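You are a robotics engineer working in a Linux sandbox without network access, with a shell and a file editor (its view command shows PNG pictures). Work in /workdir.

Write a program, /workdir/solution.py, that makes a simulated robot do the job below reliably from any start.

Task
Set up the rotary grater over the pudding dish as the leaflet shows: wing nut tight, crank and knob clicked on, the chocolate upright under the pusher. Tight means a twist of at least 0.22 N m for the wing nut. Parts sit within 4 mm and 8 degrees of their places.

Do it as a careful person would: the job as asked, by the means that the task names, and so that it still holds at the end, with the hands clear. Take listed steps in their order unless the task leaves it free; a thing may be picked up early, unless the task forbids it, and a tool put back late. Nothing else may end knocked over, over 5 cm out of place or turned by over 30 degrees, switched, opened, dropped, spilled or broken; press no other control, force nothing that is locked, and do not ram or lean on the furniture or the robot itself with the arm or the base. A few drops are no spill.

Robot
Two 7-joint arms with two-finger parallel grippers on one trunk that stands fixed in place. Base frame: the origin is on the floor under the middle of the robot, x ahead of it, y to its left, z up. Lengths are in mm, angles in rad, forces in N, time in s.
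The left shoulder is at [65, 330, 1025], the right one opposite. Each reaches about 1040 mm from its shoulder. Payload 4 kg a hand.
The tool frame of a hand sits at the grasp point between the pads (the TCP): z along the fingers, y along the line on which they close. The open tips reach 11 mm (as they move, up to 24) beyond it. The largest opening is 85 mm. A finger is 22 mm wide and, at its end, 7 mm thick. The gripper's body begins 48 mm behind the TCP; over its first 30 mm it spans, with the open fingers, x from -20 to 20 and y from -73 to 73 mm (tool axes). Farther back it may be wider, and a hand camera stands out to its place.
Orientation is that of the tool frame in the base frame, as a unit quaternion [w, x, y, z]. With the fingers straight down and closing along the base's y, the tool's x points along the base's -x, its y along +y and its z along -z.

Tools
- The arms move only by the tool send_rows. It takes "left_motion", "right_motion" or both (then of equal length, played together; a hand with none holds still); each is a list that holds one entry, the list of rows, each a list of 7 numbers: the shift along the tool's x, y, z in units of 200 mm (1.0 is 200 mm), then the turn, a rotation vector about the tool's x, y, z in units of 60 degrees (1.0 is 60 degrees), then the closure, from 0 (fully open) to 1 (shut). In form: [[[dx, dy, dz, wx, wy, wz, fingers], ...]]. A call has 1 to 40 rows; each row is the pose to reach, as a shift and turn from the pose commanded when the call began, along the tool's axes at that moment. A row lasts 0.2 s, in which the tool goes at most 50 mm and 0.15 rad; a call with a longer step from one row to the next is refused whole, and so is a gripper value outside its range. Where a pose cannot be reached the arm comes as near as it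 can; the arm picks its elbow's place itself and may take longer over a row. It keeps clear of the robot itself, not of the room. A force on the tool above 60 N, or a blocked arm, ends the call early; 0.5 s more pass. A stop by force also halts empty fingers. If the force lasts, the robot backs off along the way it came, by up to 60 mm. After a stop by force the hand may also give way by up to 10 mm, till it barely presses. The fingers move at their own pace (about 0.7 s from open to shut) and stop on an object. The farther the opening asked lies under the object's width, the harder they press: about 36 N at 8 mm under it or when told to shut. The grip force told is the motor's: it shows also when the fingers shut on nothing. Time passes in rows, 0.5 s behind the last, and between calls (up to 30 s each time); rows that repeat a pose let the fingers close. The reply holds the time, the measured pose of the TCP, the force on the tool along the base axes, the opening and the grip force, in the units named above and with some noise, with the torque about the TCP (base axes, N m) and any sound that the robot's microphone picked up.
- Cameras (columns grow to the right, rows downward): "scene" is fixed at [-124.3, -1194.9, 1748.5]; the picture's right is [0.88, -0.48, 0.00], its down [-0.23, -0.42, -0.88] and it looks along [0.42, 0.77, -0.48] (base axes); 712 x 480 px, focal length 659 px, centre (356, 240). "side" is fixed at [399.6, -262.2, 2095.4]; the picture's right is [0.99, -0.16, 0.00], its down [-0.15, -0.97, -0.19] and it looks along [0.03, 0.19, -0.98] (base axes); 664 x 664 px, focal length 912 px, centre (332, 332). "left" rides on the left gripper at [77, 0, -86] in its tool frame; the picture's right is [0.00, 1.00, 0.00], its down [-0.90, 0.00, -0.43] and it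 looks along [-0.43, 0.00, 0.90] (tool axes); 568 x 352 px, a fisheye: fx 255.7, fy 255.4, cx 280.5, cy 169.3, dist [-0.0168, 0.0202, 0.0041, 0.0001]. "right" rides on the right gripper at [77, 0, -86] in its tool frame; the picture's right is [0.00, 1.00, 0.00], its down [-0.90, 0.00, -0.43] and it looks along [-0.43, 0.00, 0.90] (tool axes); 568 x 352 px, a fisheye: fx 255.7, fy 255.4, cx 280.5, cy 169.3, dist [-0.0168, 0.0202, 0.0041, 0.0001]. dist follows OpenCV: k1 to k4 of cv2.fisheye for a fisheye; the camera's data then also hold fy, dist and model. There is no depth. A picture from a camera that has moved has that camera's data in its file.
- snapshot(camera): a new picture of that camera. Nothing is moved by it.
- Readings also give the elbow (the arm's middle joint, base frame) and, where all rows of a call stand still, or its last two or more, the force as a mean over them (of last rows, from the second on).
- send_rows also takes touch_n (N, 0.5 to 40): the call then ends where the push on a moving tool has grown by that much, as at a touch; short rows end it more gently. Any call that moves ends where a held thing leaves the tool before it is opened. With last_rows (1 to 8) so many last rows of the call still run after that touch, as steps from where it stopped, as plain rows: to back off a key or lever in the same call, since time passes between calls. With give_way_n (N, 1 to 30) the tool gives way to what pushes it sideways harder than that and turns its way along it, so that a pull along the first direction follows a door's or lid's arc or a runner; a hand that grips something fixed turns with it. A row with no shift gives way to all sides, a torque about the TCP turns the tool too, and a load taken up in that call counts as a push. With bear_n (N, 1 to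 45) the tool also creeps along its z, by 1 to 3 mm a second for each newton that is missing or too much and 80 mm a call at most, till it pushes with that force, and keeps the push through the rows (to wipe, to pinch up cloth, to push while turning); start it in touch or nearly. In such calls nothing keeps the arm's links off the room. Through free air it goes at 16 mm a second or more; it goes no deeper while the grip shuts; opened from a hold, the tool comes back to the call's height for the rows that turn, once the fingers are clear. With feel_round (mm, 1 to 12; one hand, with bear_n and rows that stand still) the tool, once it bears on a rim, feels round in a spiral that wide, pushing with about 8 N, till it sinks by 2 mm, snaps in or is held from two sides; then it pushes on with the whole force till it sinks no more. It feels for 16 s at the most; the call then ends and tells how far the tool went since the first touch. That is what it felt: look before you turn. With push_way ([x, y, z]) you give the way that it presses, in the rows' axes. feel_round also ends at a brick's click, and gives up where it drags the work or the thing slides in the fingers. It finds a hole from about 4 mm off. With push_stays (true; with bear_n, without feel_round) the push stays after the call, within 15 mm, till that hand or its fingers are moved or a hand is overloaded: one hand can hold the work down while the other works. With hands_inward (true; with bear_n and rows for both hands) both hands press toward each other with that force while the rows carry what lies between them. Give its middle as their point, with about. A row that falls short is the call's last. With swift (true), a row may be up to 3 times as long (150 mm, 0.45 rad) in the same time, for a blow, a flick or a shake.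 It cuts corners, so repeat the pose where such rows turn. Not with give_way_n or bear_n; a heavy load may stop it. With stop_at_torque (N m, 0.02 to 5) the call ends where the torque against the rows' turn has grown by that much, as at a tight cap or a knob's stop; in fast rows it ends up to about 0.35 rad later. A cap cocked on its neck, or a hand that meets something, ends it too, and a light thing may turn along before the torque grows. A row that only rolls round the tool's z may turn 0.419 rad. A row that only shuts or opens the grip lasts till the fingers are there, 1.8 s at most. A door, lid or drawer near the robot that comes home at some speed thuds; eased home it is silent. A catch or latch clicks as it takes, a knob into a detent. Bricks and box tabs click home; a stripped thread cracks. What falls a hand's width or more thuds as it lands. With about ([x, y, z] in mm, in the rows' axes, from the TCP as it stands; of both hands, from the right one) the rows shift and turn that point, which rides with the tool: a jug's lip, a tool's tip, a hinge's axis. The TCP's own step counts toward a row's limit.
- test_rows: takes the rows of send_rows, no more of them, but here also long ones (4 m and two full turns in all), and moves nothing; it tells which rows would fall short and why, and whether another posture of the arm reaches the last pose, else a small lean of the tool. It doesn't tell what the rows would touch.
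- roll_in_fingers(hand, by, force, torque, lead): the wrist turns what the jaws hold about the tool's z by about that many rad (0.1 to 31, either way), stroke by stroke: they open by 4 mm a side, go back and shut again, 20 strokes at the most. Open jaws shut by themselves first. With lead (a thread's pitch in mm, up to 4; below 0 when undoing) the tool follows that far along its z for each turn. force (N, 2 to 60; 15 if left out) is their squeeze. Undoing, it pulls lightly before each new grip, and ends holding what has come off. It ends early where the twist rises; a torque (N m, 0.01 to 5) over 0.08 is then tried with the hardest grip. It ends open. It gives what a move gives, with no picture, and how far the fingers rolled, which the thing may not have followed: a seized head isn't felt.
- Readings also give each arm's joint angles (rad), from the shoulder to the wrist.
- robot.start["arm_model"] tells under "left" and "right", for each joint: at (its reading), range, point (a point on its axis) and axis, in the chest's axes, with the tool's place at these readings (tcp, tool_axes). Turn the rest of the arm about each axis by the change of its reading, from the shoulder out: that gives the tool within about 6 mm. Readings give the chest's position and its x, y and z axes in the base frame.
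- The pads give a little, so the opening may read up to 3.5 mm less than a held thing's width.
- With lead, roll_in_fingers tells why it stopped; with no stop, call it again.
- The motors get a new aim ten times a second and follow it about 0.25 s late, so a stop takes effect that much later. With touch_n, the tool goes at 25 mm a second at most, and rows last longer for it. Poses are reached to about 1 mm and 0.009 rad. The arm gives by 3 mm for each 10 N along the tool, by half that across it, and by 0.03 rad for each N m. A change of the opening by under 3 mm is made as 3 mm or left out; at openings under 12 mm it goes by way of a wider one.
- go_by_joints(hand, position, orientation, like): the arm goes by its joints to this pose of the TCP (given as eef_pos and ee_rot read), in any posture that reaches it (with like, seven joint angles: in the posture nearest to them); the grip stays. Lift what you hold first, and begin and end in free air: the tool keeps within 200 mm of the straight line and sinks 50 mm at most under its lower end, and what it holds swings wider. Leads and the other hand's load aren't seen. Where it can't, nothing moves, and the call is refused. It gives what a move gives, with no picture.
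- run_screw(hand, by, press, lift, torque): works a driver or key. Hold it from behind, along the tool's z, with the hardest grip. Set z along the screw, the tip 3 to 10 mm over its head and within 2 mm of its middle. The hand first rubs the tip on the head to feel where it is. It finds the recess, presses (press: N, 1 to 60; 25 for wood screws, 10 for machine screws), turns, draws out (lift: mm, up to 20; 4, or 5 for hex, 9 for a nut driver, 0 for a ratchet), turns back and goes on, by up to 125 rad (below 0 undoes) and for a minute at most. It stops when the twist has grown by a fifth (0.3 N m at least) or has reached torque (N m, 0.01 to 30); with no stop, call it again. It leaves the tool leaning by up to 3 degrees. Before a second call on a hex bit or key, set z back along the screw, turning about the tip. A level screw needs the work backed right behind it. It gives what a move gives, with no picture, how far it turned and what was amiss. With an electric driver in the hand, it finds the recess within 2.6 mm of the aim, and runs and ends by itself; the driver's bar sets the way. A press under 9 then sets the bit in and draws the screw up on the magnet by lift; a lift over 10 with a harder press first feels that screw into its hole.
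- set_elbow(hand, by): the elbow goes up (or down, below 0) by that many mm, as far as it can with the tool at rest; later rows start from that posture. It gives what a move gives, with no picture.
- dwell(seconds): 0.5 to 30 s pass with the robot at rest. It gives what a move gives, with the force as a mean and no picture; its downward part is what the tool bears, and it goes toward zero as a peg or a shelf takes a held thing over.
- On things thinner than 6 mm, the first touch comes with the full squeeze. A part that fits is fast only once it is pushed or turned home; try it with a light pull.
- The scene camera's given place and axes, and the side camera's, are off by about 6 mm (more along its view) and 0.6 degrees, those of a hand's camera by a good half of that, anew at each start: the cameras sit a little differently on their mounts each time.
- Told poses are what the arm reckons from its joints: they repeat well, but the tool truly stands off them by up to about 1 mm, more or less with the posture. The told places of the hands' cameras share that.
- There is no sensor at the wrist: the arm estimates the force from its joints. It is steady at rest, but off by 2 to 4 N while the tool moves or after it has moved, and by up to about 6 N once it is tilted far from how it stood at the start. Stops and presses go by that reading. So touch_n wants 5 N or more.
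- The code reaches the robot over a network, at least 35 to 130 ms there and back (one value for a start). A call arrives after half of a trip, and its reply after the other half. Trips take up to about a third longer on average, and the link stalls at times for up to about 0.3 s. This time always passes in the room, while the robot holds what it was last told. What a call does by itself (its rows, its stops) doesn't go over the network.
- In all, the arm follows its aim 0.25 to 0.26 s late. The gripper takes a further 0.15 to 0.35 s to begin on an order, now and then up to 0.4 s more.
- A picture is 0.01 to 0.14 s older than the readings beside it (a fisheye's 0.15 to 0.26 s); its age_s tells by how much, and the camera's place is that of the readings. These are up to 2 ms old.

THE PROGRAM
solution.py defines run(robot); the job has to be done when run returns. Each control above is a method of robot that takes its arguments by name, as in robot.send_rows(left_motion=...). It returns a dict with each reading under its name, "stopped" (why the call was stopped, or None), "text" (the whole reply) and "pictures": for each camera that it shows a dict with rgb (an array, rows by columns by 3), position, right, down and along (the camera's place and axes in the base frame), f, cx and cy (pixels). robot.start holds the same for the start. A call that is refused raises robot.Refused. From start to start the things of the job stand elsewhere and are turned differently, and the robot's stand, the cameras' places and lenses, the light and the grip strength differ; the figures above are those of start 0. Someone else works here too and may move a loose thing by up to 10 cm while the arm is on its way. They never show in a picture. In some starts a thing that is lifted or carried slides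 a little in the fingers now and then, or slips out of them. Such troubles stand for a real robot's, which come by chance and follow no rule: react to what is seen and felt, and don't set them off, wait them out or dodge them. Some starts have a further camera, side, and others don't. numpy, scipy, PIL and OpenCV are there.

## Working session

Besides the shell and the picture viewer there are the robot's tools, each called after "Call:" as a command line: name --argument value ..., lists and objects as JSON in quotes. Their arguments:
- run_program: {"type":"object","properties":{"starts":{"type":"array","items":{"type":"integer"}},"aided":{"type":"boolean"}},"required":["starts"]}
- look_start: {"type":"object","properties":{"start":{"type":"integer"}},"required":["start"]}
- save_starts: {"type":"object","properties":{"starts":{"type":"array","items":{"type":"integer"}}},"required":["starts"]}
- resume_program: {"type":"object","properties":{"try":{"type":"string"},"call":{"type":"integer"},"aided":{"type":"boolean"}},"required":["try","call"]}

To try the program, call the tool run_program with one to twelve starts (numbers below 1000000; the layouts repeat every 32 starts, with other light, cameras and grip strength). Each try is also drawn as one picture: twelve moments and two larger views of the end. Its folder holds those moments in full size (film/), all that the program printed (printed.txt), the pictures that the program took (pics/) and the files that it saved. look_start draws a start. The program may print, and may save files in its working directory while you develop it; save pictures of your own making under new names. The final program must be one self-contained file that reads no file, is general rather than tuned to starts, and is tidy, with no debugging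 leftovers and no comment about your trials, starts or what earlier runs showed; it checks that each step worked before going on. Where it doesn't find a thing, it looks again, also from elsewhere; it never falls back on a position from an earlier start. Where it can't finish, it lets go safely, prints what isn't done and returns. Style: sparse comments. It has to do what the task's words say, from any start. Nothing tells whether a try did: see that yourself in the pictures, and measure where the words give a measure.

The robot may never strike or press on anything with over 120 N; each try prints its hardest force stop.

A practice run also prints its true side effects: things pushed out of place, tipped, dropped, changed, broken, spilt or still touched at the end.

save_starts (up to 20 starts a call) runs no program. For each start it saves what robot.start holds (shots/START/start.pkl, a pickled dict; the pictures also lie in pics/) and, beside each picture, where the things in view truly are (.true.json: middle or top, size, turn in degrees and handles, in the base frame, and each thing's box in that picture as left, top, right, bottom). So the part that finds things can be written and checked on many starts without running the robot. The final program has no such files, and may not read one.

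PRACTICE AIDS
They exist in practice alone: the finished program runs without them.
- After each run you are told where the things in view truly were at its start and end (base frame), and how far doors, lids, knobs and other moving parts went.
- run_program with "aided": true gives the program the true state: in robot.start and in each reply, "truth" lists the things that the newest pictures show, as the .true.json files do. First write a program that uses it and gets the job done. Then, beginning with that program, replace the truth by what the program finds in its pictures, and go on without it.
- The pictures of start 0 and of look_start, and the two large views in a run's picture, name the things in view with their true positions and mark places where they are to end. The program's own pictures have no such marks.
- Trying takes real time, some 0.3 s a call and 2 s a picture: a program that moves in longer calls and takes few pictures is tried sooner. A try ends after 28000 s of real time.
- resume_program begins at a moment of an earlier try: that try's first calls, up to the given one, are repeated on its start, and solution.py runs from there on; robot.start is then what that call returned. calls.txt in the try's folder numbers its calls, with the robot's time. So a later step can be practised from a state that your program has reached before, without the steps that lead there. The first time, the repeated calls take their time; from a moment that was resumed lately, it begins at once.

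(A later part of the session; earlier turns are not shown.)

```bash
cd /workdir; cat src/a_geom.py src/b_*.py
```

```text
from collections import Counter, defaultdict, namedtuple
from functools import cache, cached_property
from itertools import product

import numpy as np
import cv2
from scipy import ndimage
from scipy.spatial import ConvexHull, cKDTree
from scipy.spatial.distance import cdist
from scipy.spatial.transform import Rotation

EX, EY, EZ = np.eye(3)


# ---------------------------------------------------------------- poses

def vec(*v):
    return np.array(v, float)


def unit(v):
    return v / (np.linalg.norm(v, axis=-1, keepdims=True) + 1e-12)


def rot(v):
    return cv2.Rodrigues(np.asarray(v, float))[0]


def rotvec(R):
    return Rotation.from_matrix(R[:3, :3]).as_rotvec()


def pose(p=(0, 0, 0), R=None):
    T = np.eye(4)
    T[:3, 3] = p
    if R is not None:
        T[:3, :3] = R
    return T


def shift(x=0, y=0, z=0):
    return pose((x, y, z))


def turn(axis, degrees):
    return pose(R=rot(axis * np.radians(degrees)))


def inv(T):
    return pose(-T[:3, :3].T @ T[:3, 3], T[:3, :3].T)


def apply(T, P):
    return np.asarray(P, float) @ T[:3, :3].T + T[:3, 3]


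def moved(T, d):
    return pose(T[:3, 3] + d, T[:3, :3])


def heading(v):
    return np.degrees(np.arctan2(v[1], v[0]))


def angle(a, b):
    return np.degrees(np.arccos(np.clip(unit(a) @ unit(b), -1, 1)))


def wrap(degrees, period=360):
    return (degrees + period / 2) % period - period / 2


def gap(A, B):
    """Distance (mm) and turn (degrees) between two poses."""
    return np.linalg.norm(A[:3, 3] - B[:3, 3]), np.degrees(np.linalg.norm(rotvec(inv(A) @ B)))


# ---------------------------------------------------------------- meshes

class Mesh:
    """Triangles, and the edges that a picture may show, each with the normals of its two faces."""

    def __init__(self, tris, edges, normals):
        self.tris, self.edges, self.normals = tris, edges, normals

    def __add__(self, other):
        return Mesh(*(np.concatenate([getattr(self, k), getattr(other, k)]) for k in ("tris", "edges", "normals")))

    def at(self, T):
        return Mesh(apply(T, self.tris), apply(T, self.edges), self.normals @ T[:3, :3].T)


def circle(r, n=24):
    a = np.arange(n) * 2 * np.pi / n
    return r * np.c_[np.cos(a), np.sin(a)]


def rect(w, d, r=0):
    corners = np.array([[1, 1], [-1, 1], [-1, -1], [1, -1]]) * vec(w / 2 - r, d / 2 - r)
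    if not r:
        return corners
    arcs = circle(r, 20)
    return np.array([c + arcs[(5 * i + k) % 20] for i, c in enumerate(corners) for k in range(6)])


def loft(*levels):
    """Solid through (outline, z) levels that run up its outside and down its inside."""
    rings = [np.c_[o, np.full(len(o), z)] for o, z in levels]
    V = np.array([0 * rings[0] + rings[0].mean(0), *rings, 0 * rings[-1] + rings[-1].mean(0)])
    a, b = V[:-1], V[1:]
    a2, b2 = np.roll(a, -1, 1), np.roll(b, -1, 1)
    N = unit(np.cross(b2 - a, b - a2))
    tris = np.concatenate([np.stack([a, a2, b2], 2)[1:].reshape(-1, 3, 3),
                           np.stack([a, b2, b], 2)[:-1].reshape(-1, 3, 3)])
    edges = np.concatenate([np.stack([b[:-1], b2[:-1]], 2), np.stack([a, b], 2)[1:-1]]).reshape(-1, 2, 3)
    normals = np.concatenate([np.stack([N[:-1], N[1:]], 2), np.stack([np.roll(N, 1, 1), N], 2)[1:-1]]).reshape(-1, 2, 3)
    real = (normals[:, 0] * normals[:, 1]).sum(1) < 0.9999
    return Mesh(tris, edges[real], normals[real])


def lathe(*profile, n=24):
    return loft(*((circle(r, n), z) for r, z in profile))


def box(w, d, z0, z1, r=0):
    return loft((rect(w, d, r), z0), (rect(w, d, r), z1))


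def rim(r, z, n=24):
    """The edge of a hole in a face that looks along z."""
    P = np.c_[circle(r, n), np.full(n, z)]
    Q = np.roll(P, -1, 0)
    inward = -unit((P + Q) * vec(1, 1, 0))
    return Mesh(np.zeros((0, 3, 3)), np.stack([P, Q], 1), np.stack([0 * P + EZ, 0.5 * inward + 0.87 * EZ * 0.9], 1))


def hidden(P, tris, eye, slack=0.7):
    """Which points lie behind the triangles, seen from the eye."""
    t = tris - eye
    n = np.cross(t[:, 1] - t[:, 0], t[:, 2] - t[:, 0])
    h = (n * t[:, 0]).sum(1)
    t, n, h = t[h < -1e-6], n[h < -1e-6], h[h < -1e-6]
    D = (P - eye).astype(np.float32)
    far = np.linalg.norm(D, axis=1, keepdims=True)
    D = D / far
    inside = np.ones((len(P), len(t)), bool)
    for k in range(3):
        inside &= D @ unit(np.cross(t[:, k], t[:, (k + 1) % 3])).T.astype(np.float32) < 0
    return (inside & ((D * (far - slack)) @ n.T.astype(np.float32) < h)).any(1)


# ---------------------------------------------------------------- pictures

class View:
    """A picture with its camera; `mount` corrects the told camera pose, `screen` is the hand before it."""

    def __init__(self, pic, mount=None, screen=None):
        self.pic, self.screen = pic, screen
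        R = np.c_[pic["right"], pic["down"], pic["along"]]
        self.told = pose(pic["position"], Rotation.from_matrix(R).as_matrix())
        self.mount = np.eye(4) if mount is None else mount
        self.rgb = pic["rgb"].astype(np.float32)
        r, g, b = self.rgb.transpose(2, 0, 1)
        light = cv2.GaussianBlur((r + g + b) / 3, (0, 0), 0.6)
        tint = [cv2.GaussianBlur(c, (0, 0), 0.8) for c in (1.2 * (r - g), 2.0 * (g - b))]
        self.channels = np.dstack([light, *tint]) * (100 / np.percentile(light[light > 8], 75))

    @property
    def T(self):
        return self.told @ self.mount

    def pixels(self, C):
        """Picture coordinates of points in the camera's frame."""
        p = self.pic
        x, y, z = np.moveaxis(C, -1, 0)
        if p.get("model") == "fisheye":
            r = np.hypot(x, y) + 1e-9
            t = np.arctan2(r, z)
            k, t2 = p["dist"], t * t
            scale = t * (1 + t2 * (k[0] + t2 * (k[1] + t2 * (k[2] + t2 * k[3])))) / r
        else:
            scale = 1 / np.maximum(z, 1e-3)
        return np.stack([p["cx"] + p["f"] * x * scale, p["cy"] + p.get("fy", p["f"]) * y * scale], -1)

    def project(self, P):
        return self.pixels(apply(inv(self.T), P))

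    def shows(self, uv, margin=4):
        h, w = self.rgb.shape[:2]
        u, v = uv[..., 0], uv[..., 1]
        ok = (u > margin) & (u < w - 1 - margin) & (v > margin) & (v < h - 1 - margin)
        if self.pic.get("model") == "fisheye":
            ok &= np.hypot(u - self.pic["cx"], v - self.pic["cy"]) < 0.47 * w - margin
        return ok

    @cached_property
    def behind_hand(self):
        mask = np.zeros(self.rgb.shape[:2], np.uint8)
        for corners in self.project(self.screen):
            cv2.fillConvexPoly(mask, corners.round().astype(np.int32), 1)
        return cv2.dilate(mask, np.ones((9, 9), np.uint8))

    def blind(self, points):
        """The pixels that show the hand, or the things that these points cover."""
        mask, uv = np.zeros_like(self.behind_hand), self.project(points)
        u, v = uv[self.shows(uv, 0)].round().astype(int).T
        mask[v, u] = 1
        return self.behind_hand | cv2.erode(cv2.dilate(mask, np.ones((13, 13), np.uint8)), np.ones((9, 9), np.uint8))

    def sees(self, uv, blind=None):
        """Which places of the picture show what lies beyond the hand."""
        return self.shows(uv) & (self.sample(self.behind_hand if blind is None else blind, uv) == 0)

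    def sample(self, image, uv):
        uv = uv.astype(np.float32)
        return cv2.remap(image, uv[..., 0], uv[..., 1], cv2.INTER_LINEAR, borderMode=cv2.BORDER_REPLICATE)

    def edge_points(self, mesh, T, screens=(), step=2.5):
        """Visible edge points of the mesh at T: edge index, place along it, picture normal, is it an outline."""
        M = inv(self.T) @ T
        eye = inv(M)[:3, 3]
        sight = unit(eye - mesh.edges.mean(1))
        facing = (mesh.normals * sight[:, None]).sum(2)
        outline = (facing[:, 0] > 0) != (facing[:, 1] > 0)
        crease = (facing.min(1) > 0) & ((mesh.normals[:, 0] * mesh.normals[:, 1]).sum(1) < 0.8)
        idx = np.flatnonzero(outline | crease)
        ends = self.pixels(apply(M, mesh.edges[idx]))
        total = np.r_[0, np.cumsum(np.minimum(np.linalg.norm(ends[:, 1] - ends[:, 0], axis=1), 600))]
        at = np.arange(step / 2, total[-1], step)
        k = np.searchsorted(total, at) - 1
        idx, s = idx[k], ((at - total[k]) / np.diff(total)[k])[:, None]
        a, b = mesh.edges[idx, 0], mesh.edges[idx, 1]
        P = a + s * (b - a)
        uv = self.pixels(apply(M, P))
        way = unit(self.pixels(apply(M, P + 0.2 * unit(b - a))) - uv)
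        normal = np.c_[way[:, 1], -way[:, 0]]
        out = unit(mesh.normals[idx].sum(1))
        normal *= np.sign(((self.pixels(apply(M, P + 0.2 * out)) - uv) * normal).sum(1) + 1e-12)[:, None]
        keep = self.shows(uv)
        if keep.any():
            keep &= ~hidden(P + 0.15 * out, mesh.tris, eye)
        for tris in screens:
            if keep.any():
                keep &= ~hidden(apply(T, P), tris, self.T[:3, 3])
        return idx[keep], s[keep], normal[keep], outline[idx[keep]]

    def find_edges(self, uv, normal, reach, span):
        """Offset along each normal of the likeliest edge, looking `span` pixels to both sides, and its strength."""
        steps = np.arange(-reach - 1, reach + 1.01, 0.5)
        line = uv[:, None] + steps[None, :, None] * normal[:, None]
        side = (np.c_[-normal[:, 1], normal[:, 0]] * span[:, None])[:, None]
        profile = sum(self.sample(self.channels, line + k * side) for k in np.linspace(-1, 1, 5)) / 5
        slope = np.linalg.norm(profile[:, 2:] - profile[:, :-2], axis=2)
        mid = slope[:, 1:-1]
        peak = (mid >= slope[:, :-2]) & (mid >= slope[:, 2:])
        best = (peak * mid / (mid + 8) * np.exp(-0.5 * (steps[2:-2] / (0.7 * reach)) ** 2)).argmax(1)
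        i = np.arange(len(uv))
        a, b, c = slope[i, best], slope[i, best + 1], slope[i, best + 2]
        fine = np.clip(0.5 * (a - c) / np.minimum(a - 2 * b + c, -1e-6), -0.5, 0.5)
        return steps[2:-2][best] + 0.5 * fine, b * peak[i, best]
```

```bash
cd /workdir; cat src/c_parts.py src/d_see.py
```

```text
# ---------------------------------------------------------------- the parts (mm; each goes into its place along its -z)

COUNTER = 900
PLATE = 18
POST, STUD, RECESS = shift(29.7, 16, PLATE), shift(29.7, -42.2, PLATE), shift(-37.2, 15.3, PLATE)
AXLE = shift(z=89.5) @ turn(EY, 90)
DOWN = turn(EY, 180)


def base_mesh():
    stud = lathe((2.9, -1), (2.9, 22.6), (2, 24.6), n=12)
    return (box(180, 124, 1.8, PLATE, 14) + box(22, 22, -1, 35).at(POST) + stud.at(STUD) + rim(24.8, 0, 32).at(RECESS))


def housing_mesh():
    barrel = lathe((25.4, 27), (25.4, -28.1), (28.2, -28.1), (28.2, 33.1), (6.1, 33.1), (6.1, 27), n=32).at(AXLE)
    outer, inner = rect(40.4, 35.2), rect(33.7, 29)
    neck = loft((outer, 108), (outer, 129.7), (inner, 129.7), (inner, 113))
    tab = box(27.3, 60.3, 0, 6.5).at(shift(y=-41.8)) + rim(3.7, 6.5, 12).at(shift(y=-58.2))
    return box(32.4, 32.2, 0, 63.5) + barrel + neck + tab


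def nut_mesh():
    outline = np.array([[7.4, 4], [15, 6], [17, 8], [17, 16.7], [15, 18.7], [11, 18.7], [9, 16.7], [7.4, 11.3]])
    wing = loft((outline, -1.7), (outline, 1.7)).at(turn(EX, 90))
    return lathe((3.1, 0), (8, 0), (8, 11.3), (3.1, 11.3), (3.1, 0), n=16) + wing + wing.at(turn(EZ, 180))


def crank_mesh():
    hub = lathe((12.4, 0), (12.4, 17.3), (11, 19.8))
    return hub + box(60, 15.7, 0, 6.9, 6).at(shift(30)) + lathe((4, 6), (4, 30), n=12).at(shift(52.2))


def hopper_mesh():
    outer, skirt, inner = rect(47.1, 42.1), rect(42.8, 37.8), rect(33.7, 28.5)
    return loft((inner, 10), (skirt, 10), (skirt, 0), (outer, 0), (outer, 40.3), (inner, 40.3), (inner, 10))


MESH = {
    "base": base_mesh(),
    "housing": housing_mesh(),
    "washer": lathe((3.45, 0), (10.8, 0), (10.8, 7.8), (3.45, 7.8), (3.45, 0)),
    "nut": nut_mesh(),
    "dish": lathe((23.2, 0), (24.3, 9.9), (28.55, 21.7), (28.65, 36.6), (26.7, 36.6), (26.7, 30.4), n=32),
    "drum": lathe((4.55, 0), (4.55, 22.8), (20, 22.8), (22.7, 25.6), (22.7, 78.3), (26.2, 78.3), (26.2, 96), (18.7, 96), (18.7, 50), n=32),
    "rest": box(48, 48, 0, 13),
    "crank": crank_mesh(),
    "knob": lathe((4.6, 12), (4.6, 0), (10.5, 0), (10.5, 22.5), (12.25, 29.4), (10.75, 34.7)),
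    "hopper": hopper_mesh(),
    "chocolate": box(22.4, 22.4, 0, 30),
    "pusher": box(31.1, 26.2, 0, 36) + lathe((7, 35), (7, 42.6), (12.6, 42.6), (12.7, 53), (9.2, 56)),
}


def surface_points(mesh, spacing=4):
    points = []
    for a, b, c in mesh.tris:
        n = int(max(np.linalg.norm(b - a), np.linalg.norm(c - a)) / spacing * 1.5) + 1
        i, j = np.triu_indices(n + 1)
        points.append(a + np.outer(i, b - a) / n + np.outer(n - j, c - a) / n)
    points = np.concatenate(points)
    return points[np.unique(np.round(points / spacing), axis=0, return_index=True)[1]]


CLOUD = {name: surface_points(mesh) for name, mesh in MESH.items()}
CENTRE = {name: P.mean(0) * ((1, 1, 1) if name in ("housing", "crank") else EZ) for name, P in CLOUD.items()}
CENTRE["washer"], CENTRE["chocolate"] = 3.9 * EZ, 15 * EZ
RADIUS = {name: np.linalg.norm(P - CENTRE[name], axis=1).max() for name, P in CLOUD.items()}


def spins(n):
    return [turn(EZ, 360 * k / n) for k in range(n)]


SPINS = {name: spins(n) for name, n in dict(housing=1, washer=24, nut=2, dish=24, drum=24, crank=1, knob=24,
                                            hopper=2, chocolate=4, pusher=2).items()}
ALIKE = SPINS | {name: SPINS[name] + [T @ shift(z=height) @ DOWN for T in SPINS[name]]
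                 for name, height in (("washer", 7.8), ("chocolate", 30))}


@cache
def rests(name):
    """The poses in which a part can lie on a flat top, with its centre above the origin; the usual one first."""
    faces = ConvexHull(MESH[name].tris.reshape(-1, 3)).equations
    heights = -(faces[:, :3] @ CENTRE[name] + faces[:, 3])
    feet = CENTRE[name] + heights[:, None] * faces[:, :3]
    stable = (feet @ faces[:, :3].T + faces[:, 3]).max(1) < 0.1
    found = [(EX, 29)] if name == "drum" else [(-EZ, CENTRE[name][2])]
    for down, height in zip(faces[stable, :3], heights[stable]) if name in ALIKE else ():
        if all(angle(down, S[:3, :3] @ d) > 14 or abs(height - h) > 2.5 for d, h in found for S in ALIKE[name]):
            found.append((down, height))
    return [shift(z=h) @ pose(R=Rotation.align_vectors([-EZ], [d])[0].as_matrix()) @ pose(-CENTRE[name]) for d, h in found]


def cloud(at):
    return np.concatenate([np.zeros((1, 3))] + [apply(T, CLOUD[name]) for name, T in at.items()])


def scene(at):
    meshes = [MESH[name].at(T) for name, T in at.items()]
    return sum(meshes[1:], meshes[0])


# ---------------------------------------------------------------- the hand (tool frame)

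EYE = shift(76.7, 0, -86) @ turn(EY, -25.5) @ turn(EZ, 90)


def tip_reach(opening):
    return 11 + 0.945 * (np.sqrt(57.1 ** 2 - (opening / 2 - 4.9) ** 2) - 43)


@cache
def hand_boxes(opening):
    """(low corner, high corner) of the boxes that enclose the hand, the fingers first."""
    tip, y = tip_reach(opening), opening / 2
    knuckle, knee = 62 + 0.15 * opening, 62 + 0.3 * opening
    side = [((-11, y, tip - 38), (11, y + 7.5, tip)),
            ((-16, y, tip - 52), (16, y + 31, tip - 38)),
            ((-20, y / 2, -50), (20, (y + 31 + knuckle) / 2, tip - 52)),
            ((-20, 0, -knee - 8), (20, knuckle, -50))]
    mirrored = [((a[0], -b[1], a[2]), (b[0], -a[1], b[2])) for a, b in side]
    body = [((-20, -40, -100), (20, 40, -48)), ((-39, -25, -310), (39, 25, -100)), ((-25, -39, -310), (25, 39, -100)),
            ((-56, -17, -123), (-30, 17, -81)), ((60, -17, -118), (101, 17, -79)), ((38, -46, -163), (83, 46, -139))]
    return np.array([b for pair in zip(side, mirrored) for b in pair] + body, float)


def hand_screen(opening):
    """Triangles of what the hand hides from its own camera."""
    boxes = hand_boxes(opening)[:9] + np.array([[-1.2], [1.2]])
    return np.concatenate([box(*(b - a)[:2], a[2], b[2]).at(shift(*(a + b)[:2] / 2)).tris for a, b in boxes])


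def finger_mesh():
    """The edges of the fully open fingers that the hand's camera shows best."""
    a, b, c, d = vec(11, 49.04, 7.06), vec(11, 44.16, 6.5), vec(11, 41.11, 6.88), vec(-11, 42.82, 10.46)
    e, f, g = vec(-11, 42.75, -29), vec(11, 44.11, -27.09), vec(11, 49.77, -27.17)
    spans = [(a, c, 0.12, 0.88)] * 4 + [(c, d, 0.12, 0.85), (f, g, 0.1, 0.9)] * 2 + [(d, e, 0.1, 0.6), (b, f, 0.05, 0.9), (a, g, 0.03, 0.25)]
    edges = np.array([[p + s0 * (q - p), p + s1 * (q - p)] for p, q, s0, s1 in spans])
    edges = np.r_[edges, edges * vec(1, -1, 1)]
    return Mesh(np.zeros((0, 3, 3)), edges, np.tile([EX, -EX], (len(edges), 1, 1)))


def hand_clearance(T, opening, points):
    """Distance of the nearest point from the hand at T; the fingers may come 3 mm nearer than the rest."""
    P = apply(inv(T), points)
    P = P[(np.abs(P[:, 0] - 22) < 95) & (np.abs(P[:, 1]) < 100) & (P[:, 2] < 40)].astype(np.float32)
    if not len(P):
        return 15
    boxes = hand_boxes(opening).astype(np.float32)
    out = np.maximum(boxes[:, :1] - P, P - boxes[:, 1:])
    free = np.sqrt((np.maximum(out, 0) ** 2).sum(2).min(1))
    return min(15, np.where(free > 0, free + 3 * (np.arange(len(free)) < 2), -5).min())


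@cache
def hand_corners(opening):
    boxes = hand_boxes(opening)
    return np.stack([boxes[:, k, range(3)] for k in np.ndindex(2, 2, 2)], 1)


# ---------------------------------------------------------------- fitting a part to pictures

ON_COUNTER = vec(15, 15, 0.2, 0.01, 0.01, 15)
FINE, WIDE = (3, 2, 1.5, 1.5), (8, 6, 4, 3, 2, 1.5, 1.5)
Match = namedtuple("Match", "pose share length")


def share(match):
    return match.share


def nudge(d):
    """Pose of a small shift (mm) and turn (degrees)."""
    return pose(d[:3], rot(np.radians(d[3:6])))


def fit(views, mesh, T0, spread, frame=None, screens=None, reaches=WIDE, focus=np.inf):
    """Lay the mesh's edges on those in the pictures. `spread` says how far the pose may be off along the axes
    of `frame`; edges within `focus` mm of it count most. Gives the pose, the share of the edges that the
    pictures bear out, and the length of the outline in sight."""
    frame = pose(T0[:3, 3]) if frame is None else frame
    local, x = inv(frame) @ T0, np.zeros(6)

    def place(x):
        return frame @ nudge(x) @ local

    for reach in reaches:
        T, seen = place(x), []
        for i, view in enumerate(views):
            idx, s, normal, outline = view.edge_points(mesh, T, screens[i] if screens else ())
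            if len(idx):
                P = mesh.edges[idx, 0] * (1 - s) + mesh.edges[idx, 1] * s
                uv = view.project(apply(T, P))
                to_end = np.linalg.norm(view.project(apply(T, mesh.edges[idx])) - uv[:, None], axis=2).min(1)
                offset, strength = view.find_edges(uv, normal, reach, np.clip(to_end, 1, 5))
                seen.append((view, P, normal, uv + offset[:, None] * normal, strength, outline))
        if sum(s[5].sum() for s in seen) < 8:
            return Match(T0, 0, 0)

        def residual(x):
            T = place(x)
            return np.concatenate([((view.project(apply(T, P)) - goal) * normal).sum(1) for view, P, normal, goal, *_ in seen])

        strength, outline = (np.concatenate([s[k] for s in seen]) for k in (4, 5))
        r = residual(x)
        J = np.stack([(residual(x + 0.01 * e) - r) / 0.01 for e in np.eye(6)], 1)
        far = np.linalg.norm(apply(inv(frame) @ T, np.concatenate([s[1] for s in seen])), axis=1)
        depth = np.concatenate([np.linalg.norm(apply(T, P) - view.T[:3, 3], axis=1) for view, P, *_ in seen])
        worth = np.minimum(depth / 100, 1) ** 3 / (1 + (far / focus) ** 2)
        trust = strength ** 2 / (strength ** 2 + 25) * np.where(outline, 1, 0.5) * worth
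        step = np.zeros(6)
        for _ in range(6):
            w = trust / (1 + ((r + J @ step) / (0.45 * reach)) ** 2) ** 2
            step = -np.linalg.solve(J.T @ (J * w[:, None]) + np.diag(2 / spread ** 2), J.T @ (w * r) + 2 * x / spread ** 2)
        x = x + step
    borne_out = (np.abs(r + J @ step) < np.maximum(1, 130 / depth)) & (strength > 2.5)
    weights = np.where(outline, 1, 0.3) * worth
    return Match(place(x), weights @ borne_out / (weights.sum() + 5), outline @ worth)


def camera_mount(pictures):
    """How a hand's camera truly sits, from pictures of its open fingers; None if they don't show well."""
    views, mesh = [View(pic) for pic in pictures], finger_mesh()
    for view in views:
        view.told = EYE
    best = Match(None, 0, 0)
    for x, y, z in [(0, 0, 0), *product((-3, 3), (0, -3, 3), (0, -6, 6))]:
        best = max(best, fit(views, mesh, shift(x, y, z), vec(5, 5, 5, 0.25, 0.25, 0.25)), key=share)
        if best.share > 0.9:
            break
    return inv(EYE) @ inv(best.pose) @ EYE if best.share > 0.75 else None


def camera_lean(views, at):
    """The mount, turned about the fingertips so that the things too lie where the pictures show them."""
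    mesh, tips, turns = scene(at), shift(z=5), [np.zeros(3)]
    for view in views:
        frame = view.told @ inv(EYE) @ tips
        match = fit([view], mesh, np.eye(4), vec(0.3, 0.3, 0.3, 0.6, 0.6, 0.6), frame, [[view.screen]])
        turns += [rotvec(inv(frame) @ match.pose @ frame)] * 2 * int(match.share > 0.5)
    return inv(EYE) @ tips @ pose(R=rot(-np.mean(turns, 0))) @ inv(tips) @ EYE @ views[0].mount


# ---------------------------------------------------------------- finding things

def plane(xs, ys, z):
    return np.stack([*np.meshgrid(xs, ys, indexing="ij"), np.full((len(xs), len(ys)), z)], -1)


def find_hob(views):
    """The front left corner of the dark hob in the light counter, or None."""
    P = plane(np.arange(100, 1000, 2), np.arange(-900, 500, 2), COUNTER + 2)
    X, Y, _ = plane(np.arange(-100, 101, 2), np.arange(-100, 101, 2), 0).transpose(2, 0, 1)
    hob = (X > 0) & (Y < 0)
    outside, inside = (X > -40) & ~hob & (np.maximum(-X, Y) < 30), hob & (np.minimum(X, -Y) < 30)
    pattern = (outside / outside.sum() - inside / inside.sum()).astype(np.float32)
    score = 0
    for view in views:
        uv = view.project(P)
        bright = np.clip((view.sample(view.channels, uv)[..., 0] - 55) / 25, -1, 1) * view.sees(uv)
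        score = score + np.maximum(cv2.filter2D(bright, -1, pattern) - 1, 0) ** 2
    return P.reshape(-1, 3)[score.argmax(), :2] if score.max() > 0.3 else None


@cache
def level_edges(name, k):
    """Points and directions of the level edges that a part in its k-th rest shows from above."""
    mesh, T, edges = MESH[name], rests(name)[k], []
    for S in spins(4):
        C = S @ turn(EX, 22) @ turn(EZ, 20) @ shift(z=1000) @ DOWN
        view = View(dict(rgb=np.full((300, 300, 3), 99), position=C[:3, 3], right=C[:3, 0], down=C[:3, 1], along=C[:3, 2],
                         f=1000, cx=150, cy=150))
        idx, s, _, _ = view.edge_points(mesh, T, step=1.5)
        a, b = apply(T, mesh.edges[idx, 0]), apply(T, mesh.edges[idx, 1])
        edges.append(np.c_[a + s * (b - a), unit(b - a)])
    edges = np.concatenate(edges)
    edges = np.random.default_rng(0).permutation(edges[np.abs(edges[:, 5]) < 0.4])[:130]
    return edges[:, :3], np.degrees(np.arctan2(edges[:, 4], edges[:, 3]))


class Scan:
    """For each place above the counter and each of eight directions: how well the views agree on a level edge there,
    the known things aside."""

    def __init__(self, views, low, high, known):
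        self.xs, self.ys = np.arange(low[0], high[0], 2), np.arange(low[1], high[1], 2)
        points = cloud(known)
        masks = [view.blind(points) for view in views]
        turns = np.exp(-2j * np.pi * np.arange(8) / 8).astype(np.complex64)[:, None, None]
        self.votes = []
        for z in range(0, 153, 4):
            P, total, count = plane(self.xs, self.ys, COUNTER + z).astype(np.float32), 0, 0.7
            for view, mask in zip(views, masks):
                uv = view.project(P)
                seen, flat = view.sees(uv, mask), view.sample(view.channels, uv)
                slope = cv2.Sobel(flat, -1, 0, 1) + 1j * cv2.Sobel(flat, -1, 1, 0)
                total = total - seen * (slope ** 2).sum(2) / ((np.abs(slope) ** 2).sum(2) + 600)
                count = count + seen
            self.votes.append(np.pad((100 * (turns * total).real / count).astype(np.int8), ((0, 0), (60, 60), (60, 60))))

    def guesses(self, name, k, height):
        """(score, pose) wherever the part might lie in its k-th rest on a top so high."""
        P, directions = level_edges(name, k)
        rest, (n, m), found = rests(name)[k], (len(self.xs), len(self.ys)), []
        period = 360 / (len(SPINS.get(name, "1")) if abs(rest[2, 2]) > 0.99 else 1)
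        for yaw in np.arange(0, period, max(2, 170 / RADIUS[name])):
            A = shift(z=height) @ turn(EZ, yaw)
            cells = np.round(apply(A, P) / vec(2, 2, 4)).astype(int) + (60, 60, 0)
            score = np.zeros((n, m), np.int16)
            for (i, j, z), way in zip(cells, np.round((directions + yaw) / 22.5).astype(int) % 8):
                score += self.votes[z][way, i:i + n, j:j + m]
            for _ in range(8):
                i, j = np.unravel_index(score.argmax(), score.shape)
                found.append((score[i, j] / len(P) / 100, shift(self.xs[i], self.ys[j], COUNTER) @ A @ rest))
                score[max(i - 6, 0):i + 7, max(j - 6, 0):j + 7] = 0
        return found


def centre(name, T):
    return apply(T, CENTRE[name])


def apart(name, A, B):
    """Distance (mm) and turn (degrees) between two poses of a part, its like sides aside."""
    return np.linalg.norm(centre(name, A) - centre(name, B)), min(gap(A @ S, B)[1] for S in ALIKE.get(name, [np.eye(4)]))


def resting(name, T):
    """The pose nearest to T in which the part rests on the counter."""
    down = -T[2, :3]
    options = [rest @ S for rest in rests(name)[name == "drum":] for S in ALIKE[name]]
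    rest = min(options, key=lambda A: angle(-A[2, :3], down))
    R = rot(np.radians(angle(-rest[2, :3], down)) * unit(np.cross(T[:3, :3] @ -rest[2, :3], -EZ))) @ T[:3, :3]
    return pose(vec(*centre(name, T)[:2], COUNTER + centre(name, rest)[2]) - R @ CENTRE[name], R)


def right_colour(views, name, T, at):
    samples = [np.zeros((0, 3))]
    for view, hiding in zip(views, screens(views, name, T, at)):
        P = apply(T, CLOUD[name][::3])
        uv = view.project(P)[None]
        seen = view.sees(uv)
        for tris in hiding[1:]:
            seen &= ~hidden(P, tris, view.T[:3, 3])
        r, g, _ = view.sample(view.rgb, uv)[seen].T
        samples.append(np.c_[(r - g) / (r + g + 1), view.sample(view.channels, uv)[seen][:, :2]])
    samples = np.concatenate(samples)
    if not len(samples):
        return False
    red, light, _ = np.median(samples, 0)
    if name in ("base", "crank", "pusher"):
        return red > 0.2
    return red < 0.27 and (light < 68 if name in ("washer", "knob", "chocolate") else light > 35 or name == "dish")


def overlap(name, T, at):
    """Does the part at T stand where one of the others is?"""
    P = apply(T, CLOUD[name])
    for other, A in at.items():
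        if other != name and np.linalg.norm(centre(name, T) - centre(other, A)) < RADIUS[name] + RADIUS[other]:
            if (cKDTree(apply(A, CLOUD[other])).query(P)[0] < 3.5).mean() > 0.45:
                return True
    return False


def screens(views, name, T, at):
    """For each view, the triangles of whatever may hide the part."""
    found = []
    for view in views:
        eye = view.T[:3, 3]
        sight = centre(name, T) - eye
        found.append([view.screen])
        for other, A in at.items():
            d = centre(other, A) - eye
            along = np.clip(d @ sight / (sight @ sight), 0, 1)
            if other != name and np.linalg.norm(d - along * sight) < RADIUS[other] + along * RADIUS[name]:
                found[-1].append(apply(A, MESH[other].tris))
    return found


def refit(views, name, T, at, spread=ON_COUNTER, reaches=FINE):
    return fit(views, MESH[name], T, spread, pose(centre(name, T)), screens(views, name, T, at), reaches)


def polish(views, name, match, at, spread=ON_COUNTER):
    """The best of several fits that begin round the match."""
    middle = pose(centre(name, match.pose))
    for d in np.diag([2.5, 2.5, 0, 0, 0, 6])[[0, 1, 5]]:
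        for sign in (1, -1):
            if match.share < 0.85:
                match = max(match, refit(views, name, middle @ nudge(sign * d) @ inv(middle) @ match.pose, at, spread), key=share)
    return match


def search(scan, views, name, at, ways, ruled_out):
    """The best match for a part among the things `at` their poses, for these ways to lie (rest, height of the top)."""
    guesses = sorted((g for way in ways for g in scan.guesses(name, *way)), key=lambda g: -g[0])
    tried, matches = list(ruled_out), [Match(None, 0, 0)]
    for score, T in guesses:
        if len(matches) > 5 + len(ways) or score < 0.1:
            break
        if any(far < 7 and turned < 25 for far, turned in (apart(name, T, A) for A in tried)):
            continue
        tried.append(T)
        if right_colour(views, name, T, at) and not overlap(name, T, at):
            match = refit(views, name, T, at)
            matches += [match] * int(match.length > 1.5 * RADIUS[name])
    return polish(views, name, max(matches, key=share), at) if len(matches) > 1 else matches[0]
```

```bash
cd /workdir; cat src/e_kin.py src/f_room.py src/g_arm.py
```

```text
# ---------------------------------------------------------------- kinematics

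def spin(axis, angles):
    return Rotation.from_rotvec(np.outer(angles, axis)).as_matrix()


def euler_zyz(R, sign):
    return np.c_[np.arctan2(sign * R[:, 1, 2], sign * R[:, 0, 2]), sign * np.arccos(np.clip(R[:, 2, 2], -1, 1)),
                 np.arctan2(sign * R[:, 2, 1], -sign * R[:, 2, 0])]


class Chain:
    """An arm's joints, reckoned from its upright zero posture."""

    def __init__(self, model, chest):
        T, points, axes = np.eye(4), [], []
        for p, a, q in zip(model["point"], model["axis"], model["at"]):
            points.append(apply(T, p))
            axes.append(T[:3, :3] @ unit(vec(*a)))
            R = rot(-axes[-1] * q)
            T = pose(points[-1] - R @ points[-1], R) @ T
        self.points, self.axes = np.array(points) + chest, np.round(axes)
        self.tool = moved(T @ pose(model["tcp"], np.transpose(model["tool_axes"])), chest)
        self.tool[:3, :3] = np.round(self.tool[:3, :3])
        self.signs = self.axes.sum(1)
        self.limits = np.array(model["range"])
        self.shoulder = vec(*self.points[0, :2], self.points[1, 2])
        self.upper, self.fore, self.hand = np.diff([*self.points[1::2, 2], self.tool[2, 3]])

    def forward(self, Q):
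        """Elbows, wrists and tool poses of the postures Q."""
        Q = np.atleast_2d(Q)
        R, t, joints = np.tile(np.eye(3), (len(Q), 1, 1)), np.zeros((len(Q), 3)), []
        for p, a, q in zip(self.points, self.axes, Q.T):
            joints.append(R @ p + t)
            R = R @ spin(a, q)
            t = joints[-1] - R @ p
        T = np.tile(np.eye(4), (len(Q), 1, 1))
        T[:, :3, :3], T[:, :3, 3] = R @ self.tool[:3, :3], R @ self.tool[:3, 3] + t
        return joints[3], joints[5], T

    def inverse(self, T, swivels, signs=((1, 1), (-1, 1), (1, -1), (-1, -1))):
        """Postures that reach T with the elbow swung by these angles from straight up."""
        wrist = T[:3, 3] - self.hand * T[:3, 2]
        swivel = np.radians(np.tile(swivels, len(signs)))[:, None]
        s2, s6 = np.repeat(signs, len(swivels), 0).T
        aim = np.tile(wrist, (len(swivel), 1))
        for _ in range(3):
            d = np.linalg.norm(aim - self.shoulder, axis=1, keepdims=True)
            n = (aim - self.shoulder) / d
            up = unit(EZ - n * n[:, 2:])
            c = np.clip((d * d + self.upper ** 2 - self.fore ** 2) / (2 * d * self.upper), -0.9999, 0.9999)
            u = c * n + np.sqrt(1 - c * c) * (np.cos(swivel) * up + np.sin(swivel) * np.cross(n, up))
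            f = unit(n * d - self.upper * u)
            y = unit(np.cross(u, f))
            last = np.stack([np.cross(y, f), y, f], 1) @ T[:3, :3] @ self.tool[:3, :3].T
            Q = np.c_[euler_zyz(np.stack([np.cross(y, u), y, u], 2), s2), np.arccos(np.clip((u * f).sum(1), -1, 1)),
                      euler_zyz(last, s6)] * self.signs
            miss = wrist - self.forward(Q)[1]
            aim = aim + miss
        return Q[np.linalg.norm(miss, axis=1) < 6]

    def within_reach(self, T):
        return np.linalg.norm(T[..., :3, 3] - self.hand * T[..., :3, 2] - self.shoulder, axis=-1) < self.upper + self.fore - 8

    def slack(self, Q):
        """How far each posture stays from the joints' ends, rad."""
        return np.minimum(Q - self.limits[:, 0], self.limits[:, 1] - Q).min(-1)


def quaternion(T):
    x, y, z, w = Rotation.from_matrix(T[:3, :3]).as_quat()
    return [float(w), float(x), float(y), float(z)]


def read_pose(reply, side):
    w, x, y, z = reply[side + "_ee_rot"]
    return pose(reply[side + "_eef_pos"], Rotation.from_quat([x, y, z, w]).as_matrix())


# ---------------------------------------------------------------- the room, and ways through it

def region(*planes):
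    """Convex solid: the points p with n.p <= n.q for each (n, q)."""
    return np.array([[*unit(vec(*n)), -unit(vec(*n)) @ vec(*q)] for n, q in planes])


def kitchen(corner):
    """The fixed furniture, laid out from the hob's front left corner."""
    def at(x, y, z=0):
        return corner[0] + x, corner[1] + y, COUNTER + z

    def block(x, y0, y1, z):
        return region(((-1, 0, 0), at(x, 0)), ((0, -1, 0), at(0, y0)), ((0, 1, 0), at(0, y1)), ((0, 0, 1), at(0, 0, z)))

    return {
        "counter": block(-95, -2000, 2000, 0),
        "fridge": block(-118, 537, 2000, 2000),
        "fridge handle": block(-185, 1060, 1140, 2000),
        "hob": block(0, -2000, -35, 58),
        "pot": block(0, -2000, -255, 165),
        "back wall": block(530, -2000, 2000, 2000),
        "leaflet": region(((-0.82, 0, 0.57), at(302, 0)), ((0, 0, 1), at(0, 0, 285)), ((0, -1, 0), at(0, 30))),
        "hood": region(((-0.79, 0, -0.61), at(422, 0, 440)), ((0, 1, 0), at(0, 70)), ((0, 0, -1), at(0, 0, 440))),
    }


def room_gap(room, P):
    """Distance of the points P from the furniture."""
    free = np.inf
    for planes in room.values():
        out = P @ planes[:, :3].T + planes[:, 3]
        free = np.minimum(free, np.linalg.norm(np.maximum(out, 0), axis=-1) + np.minimum(out.max(-1), 0))
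    return free


def line_of_balls(a, b, radius, n):
    return np.c_[np.linspace(a, b, n), np.full(n, radius)]


TRUNK = np.r_[line_of_balls(vec(-70, 0, 750), vec(-70, 0, 1450), 35, 17), [[-15, 0, 1540, 105]]]


def hand_balls(opening, load=None):
    """Balls (x, y, z, radius) in the tool frame that cover the hand, and the points it carries."""
    y, tip = opening / 2, tip_reach(opening)
    balls = [(0, 0, z, 43) for z in (-265, -225, -185, -150, -115)] + [(81, 0, -98, 25), (-42, 0, -102, 23)]
    for s in (-1, 1):
        balls += [(62, 26 * s, -151, 24), (0, s * (y + 3), tip - 9, 13), (0, s * (y + 3), tip - 28, 13),
                  (0, s * (y + 16), tip - 47, 19), (0, s * (44 + 0.13 * opening), -64 - 0.1 * opening, 25)]
    if load is not None:
        cells = np.unique(np.round(load / 14), axis=0) * 14
        balls += [(*c, 10) for c in cells]
    return np.array(balls, float)


def arm_balls(chain, Q, hand):
    """Centres (per posture) and radii of the balls that cover an arm."""
    elbow, wrist, T = chain.forward(Q)
    upper = [chain.shoulder + s * (elbow - chain.shoulder) for s in np.linspace(0.25, 1, 6)]
    fore = [elbow + s * (wrist - elbow) for s in np.linspace(0.17, 1, 6)]
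    tool = np.einsum("nij,kj->nki", T[:, :3, :3], hand[:, :3]) + T[:, None, :3, 3]
    return np.concatenate([np.stack(upper + fore, 1), tool], 1), np.r_[[52] * 5, 68, 58, 48, 46, 46, 50, 58, hand[:, 3]]


def ball_gap(C, balls):
    return (cdist(C.reshape(-1, 3), balls[:, :3]) - balls[:, 3]).min(1).reshape(C.shape[:2])


class Space:
    """What an arm must keep clear of: furniture, the robot (balls) and the things on the counter (points)."""

    def __init__(self, chain, hand, room, balls, points):
        self.chain, self.hand, self.room = chain, hand, room
        self.balls, self.things = np.r_[TRUNK, balls], cKDTree(points)
        self.column = line_of_balls(chain.shoulder - 280 * EZ, chain.shoulder, 70, 6)

    def room_round(self, Q, count=None):
        """Free room round each ball of each posture; of the first `count` balls alone if given."""
        C, r = arm_balls(self.chain, Q, self.hand)
        C, r = C[:, :count], r[:count]
        free = np.minimum(self.things.query(C, distance_upper_bound=110)[0], ball_gap(C, self.balls) - 15)
        free[:, 10:] = np.minimum(free[:, 10:], ball_gap(C[:, 10:], self.column))
        return np.minimum(np.minimum(free, room_gap(self.room, C)) - r, 50)

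    def clearance(self, Q):
        return self.room_round(Q).min(1)

    def hand_room(self, poses):
        """Free room round the hand and its load at each of these poses."""
        C = self.hand[:, :3] @ np.swapaxes(poses[..., :3, :3], -1, -2) + poses[..., None, :3, 3]
        return (np.minimum(self.things.query(C, distance_upper_bound=55)[0], room_gap(self.room, C)) - self.hand[:, 3]).min(-1)

    def postures(self, T, count=None):
        """The postures that reach T, and how awkward each is."""
        Q = self.chain.inverse(T, np.arange(-130, 131, 10))
        Q = Q[(self.chain.slack(Q) > 0.07) & (Q[:, 3] > 0.3)]
        if not len(Q):
            return Q, np.zeros(0)
        free = self.room_round(Q, count)
        ok = (free[:, :12].min(1) > 12) & (free.min(1) > 3)
        Q, links = Q[ok], free[ok, :12].min(1)
        tight = np.c_[self.chain.slack(Q) / 0.4, (Q[:, 3] - 0.2) / 0.45, np.abs(Q[:, 5]) / 0.4, links / 50]
        return Q, 15 * (np.maximum(1 - tight, 0) ** 2).sum(1)

    def link_room(self, T, now):
        """Free room round the arm's links when the tool has gone straight to T from the posture `now`."""
        Q = self.chain.inverse(T, np.arange(-160, 161, 5))
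        Q = Q[self.chain.slack(Q) > 0] if len(Q) else Q
        far = np.linalg.norm(Q - now, axis=1)
        return self.room_round(Q[far.argmin()][None], 12).min() if len(Q) and far.min() < 1 else -20

    def thread(self, stages, now):
        """The easiest unbroken run of postures through the stages (postures, awkwardness), and its cost."""
        total, links = stages[0][1] + 0.7 * np.linalg.norm(stages[0][0] - now, axis=1), []
        for (before, _), (Q, cost) in zip(stages, stages[1:]):
            if not len(before) or not len(Q):
                return None, np.inf
            far = cdist(before, Q)
            options = total[:, None] + np.where(far < 1.0, 3 * far ** 2, np.inf)
            links.append(options.argmin(0))
            total = options.min(0) + cost * 3 / len(stages)
        picks = [total.argmin()]
        for link in links[::-1]:
            picks.append(link[picks[-1]])
        return [Q[k] for (Q, _), k in zip(stages, picks[::-1])], total.min()

    def open_between(self, a, b, margin):
        Q = np.linspace(a, b, int((np.abs(b - a) * vec(1, 1, 0.8, 0.8, 0.5, 0.5, 0.3)).sum() / 0.04) + 2)
        return (self.clearance(Q) >= margin(Q)).all()

    def route(self, a, b):
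        """Postures from a to b with free straight ways between them, or None."""
        ends, rng = self.clearance(np.array([a, b])), np.random.default_rng(0)
        for wanted in (20, 8):
            def margin(Q):
                return np.minimum(wanted, (ends - 2.5 + 25 * cdist(Q, [a, b]) ** 2).min(1))

            path = [a, b] if self.open_between(a, b, margin) else self.explore(a, b, margin, rng)
            if path:
                return self.shorten(path, margin, rng)
        return None

    def explore(self, a, b, margin, rng):
        trees = [([a], [-1]), ([b], [-1])]

        def grow(tree, goal, most):
            nodes, parents = tree
            k = int(np.linalg.norm(np.array(nodes) - goal, axis=1).argmin())
            for _ in range(most):
                d = goal - nodes[k]
                last = np.linalg.norm(d) < 0.4
                q = goal if last else nodes[k] + 0.4 * unit(d)
                if not self.open_between(nodes[k], q, margin):
                    break
                nodes.append(q)
                parents.append(k)
                k = len(nodes) - 1
                if last:
                    return k, True
            return k, False

        def branch(tree, k):
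            return [] if k < 0 else branch(tree, tree[1][k]) + [tree[0][k]]

        for n in range(900):
            s = rng.random()
            goal = a + s * (b - a) + rng.normal(size=7) * (0.3 + min(n, 300) / 400)
            goal = np.clip(goal, self.chain.limits[:, 0] + 0.1, self.chain.limits[:, 1] - 0.1)
            i, _ = grow(trees[n % 2], goal, 2)
            j, met = grow(trees[1 - n % 2], trees[n % 2][0][i], 30)
            if met:
                i, j = (i, j) if n % 2 == 0 else (j, i)
                return branch(trees[0], i) + branch(trees[1], j)[::-1][1:]
        return None

    def shorten(self, path, margin, rng):
        for _ in range(60):
            if len(path) < 3:
                break
            i, j = np.sort(rng.choice(len(path) - 1, 2, replace=False))
            p, q = (path[k] + rng.random() * (path[k + 1] - path[k]) for k in (i, j))
            if self.open_between(p, q, margin):
                path = path[:i + 1] + [p, q] + path[j + 1:]
        short = [0]
        while short[-1] < len(path) - 1:
            i = short[-1]
            short.append(next(j for j in range(len(path) - 1, i, -1) if j == i + 1 or self.open_between(path[i], path[j], margin)))
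        return [path[k] for k in short]


# ---------------------------------------------------------------- the arms

class Trouble(Exception):
    """A step went wrong and can be tried again."""


class Lost(Exception):
    """The job can't be finished."""


def between(A, B, s):
    return pose(A[:3, 3] + s * (B[:3, 3] - A[:3, 3]), A[:3, :3] @ rot(s * rotvec(inv(A) @ B)))


class Arm:
    def __init__(self, cell, side):
        self.cell, self.side = cell, side
        self.chain = Chain(cell.reply["arm_model"][side], vec(*cell.reply["chest position"]))
        self.mount = np.eye(4)
        self.closure = float(np.clip(1 - self.opening / 85, 0, 1))
        self.holds = self.held = self.width = None

    def read(self, key):
        return np.array(self.cell.reply[f"{self.side}_{key}"], float)

    T = property(lambda self: read_pose(self.cell.reply, self.side))
    q = property(lambda self: self.read("joint angles"))
    force = property(lambda self: self.read("contact_force"))
    moment = property(lambda self: self.read("moment"))
    opening = property(lambda self: float(self.read("opening")))

    def rows(self, poses):
        steps = [inv(self.T) @ T for T in poses]
        return [[[*(D[:3, 3] / 200).tolist(), *(rotvec(D) / np.radians(60)).tolist(), self.closure] for D in steps]]

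    def follow(self, poses, **options):
        """Through these poses, a row each; more rows where a step is too long for one."""
        path = []
        for A, B in zip([self.T, *poses], poses):
            far, turned = gap(A, B)
            n = int(max(far / 45, turned / 8.2)) + 1
            path += [between(A, B, k / n) for k in range(1, n + 1)]
        reply = self.cell.call("send_rows", **{self.side + "_motion": self.rows(path[:40])}, **options)
        return reply if len(path) <= 40 or self.mishap(reply) else self.follow(path[40:], **options)

    def move(self, T, step=25, rest=1, **options):
        """Straight to T, `step` mm a row."""
        far, turned = gap(self.T, T)
        n = int(max(far / step, turned / 7)) + 1
        return self.follow([between(self.T, T, k / n) for k in range(1, n + 1)] + [T] * rest, **options)

    def slide(self, d, **options):
        return self.move(moved(self.T, d), **options)

    def go(self, T, **options):
        self.check(self.move(T, **options))

    def open_to(self, opening, T=None):
        self.closure = float(np.clip(1 - opening / 85, 0, 1))
        return self.follow([self.T if T is None else T] * 3)

    def hop(self, q, T=None, splits=2):
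        """Through free air to the posture q."""
        T = self.chain.forward(q)[2][0] if T is None else T
        try:
            reply = self.cell.call("go_by_joints", hand=self.side, position=T[:3, 3].tolist(), orientation=quaternion(T), like=q.tolist())
        except self.cell.robot.Refused:
            if splits:
                self.hop(self.q + 0.45 * (q - self.q), None, splits - 1)
                return self.hop(q, T, splits - 1)
            reply = self.move(T)
        self.check(reply)

    def mishap(self, reply):
        if self.holds and self.opening < self.width - 5:
            return f"the {self.holds} has slipped out of the fingers"
        if "out of reach" in reply["text"] or "leant on" in reply["text"]:
            return f"the {self.side} arm is hindered"
        return reply["stopped"]

    def check(self, reply):
        if self.mishap(reply):
            raise Trouble(self.mishap(reply))

    def view(self, reply):
        return View(reply["pictures"][self.side], self.mount, apply(self.T, hand_screen(self.opening)))

    def look(self):
        self.cell.call("dwell", seconds=0.5)
        return self.view(self.cell.robot.snapshot(camera=self.side))
```

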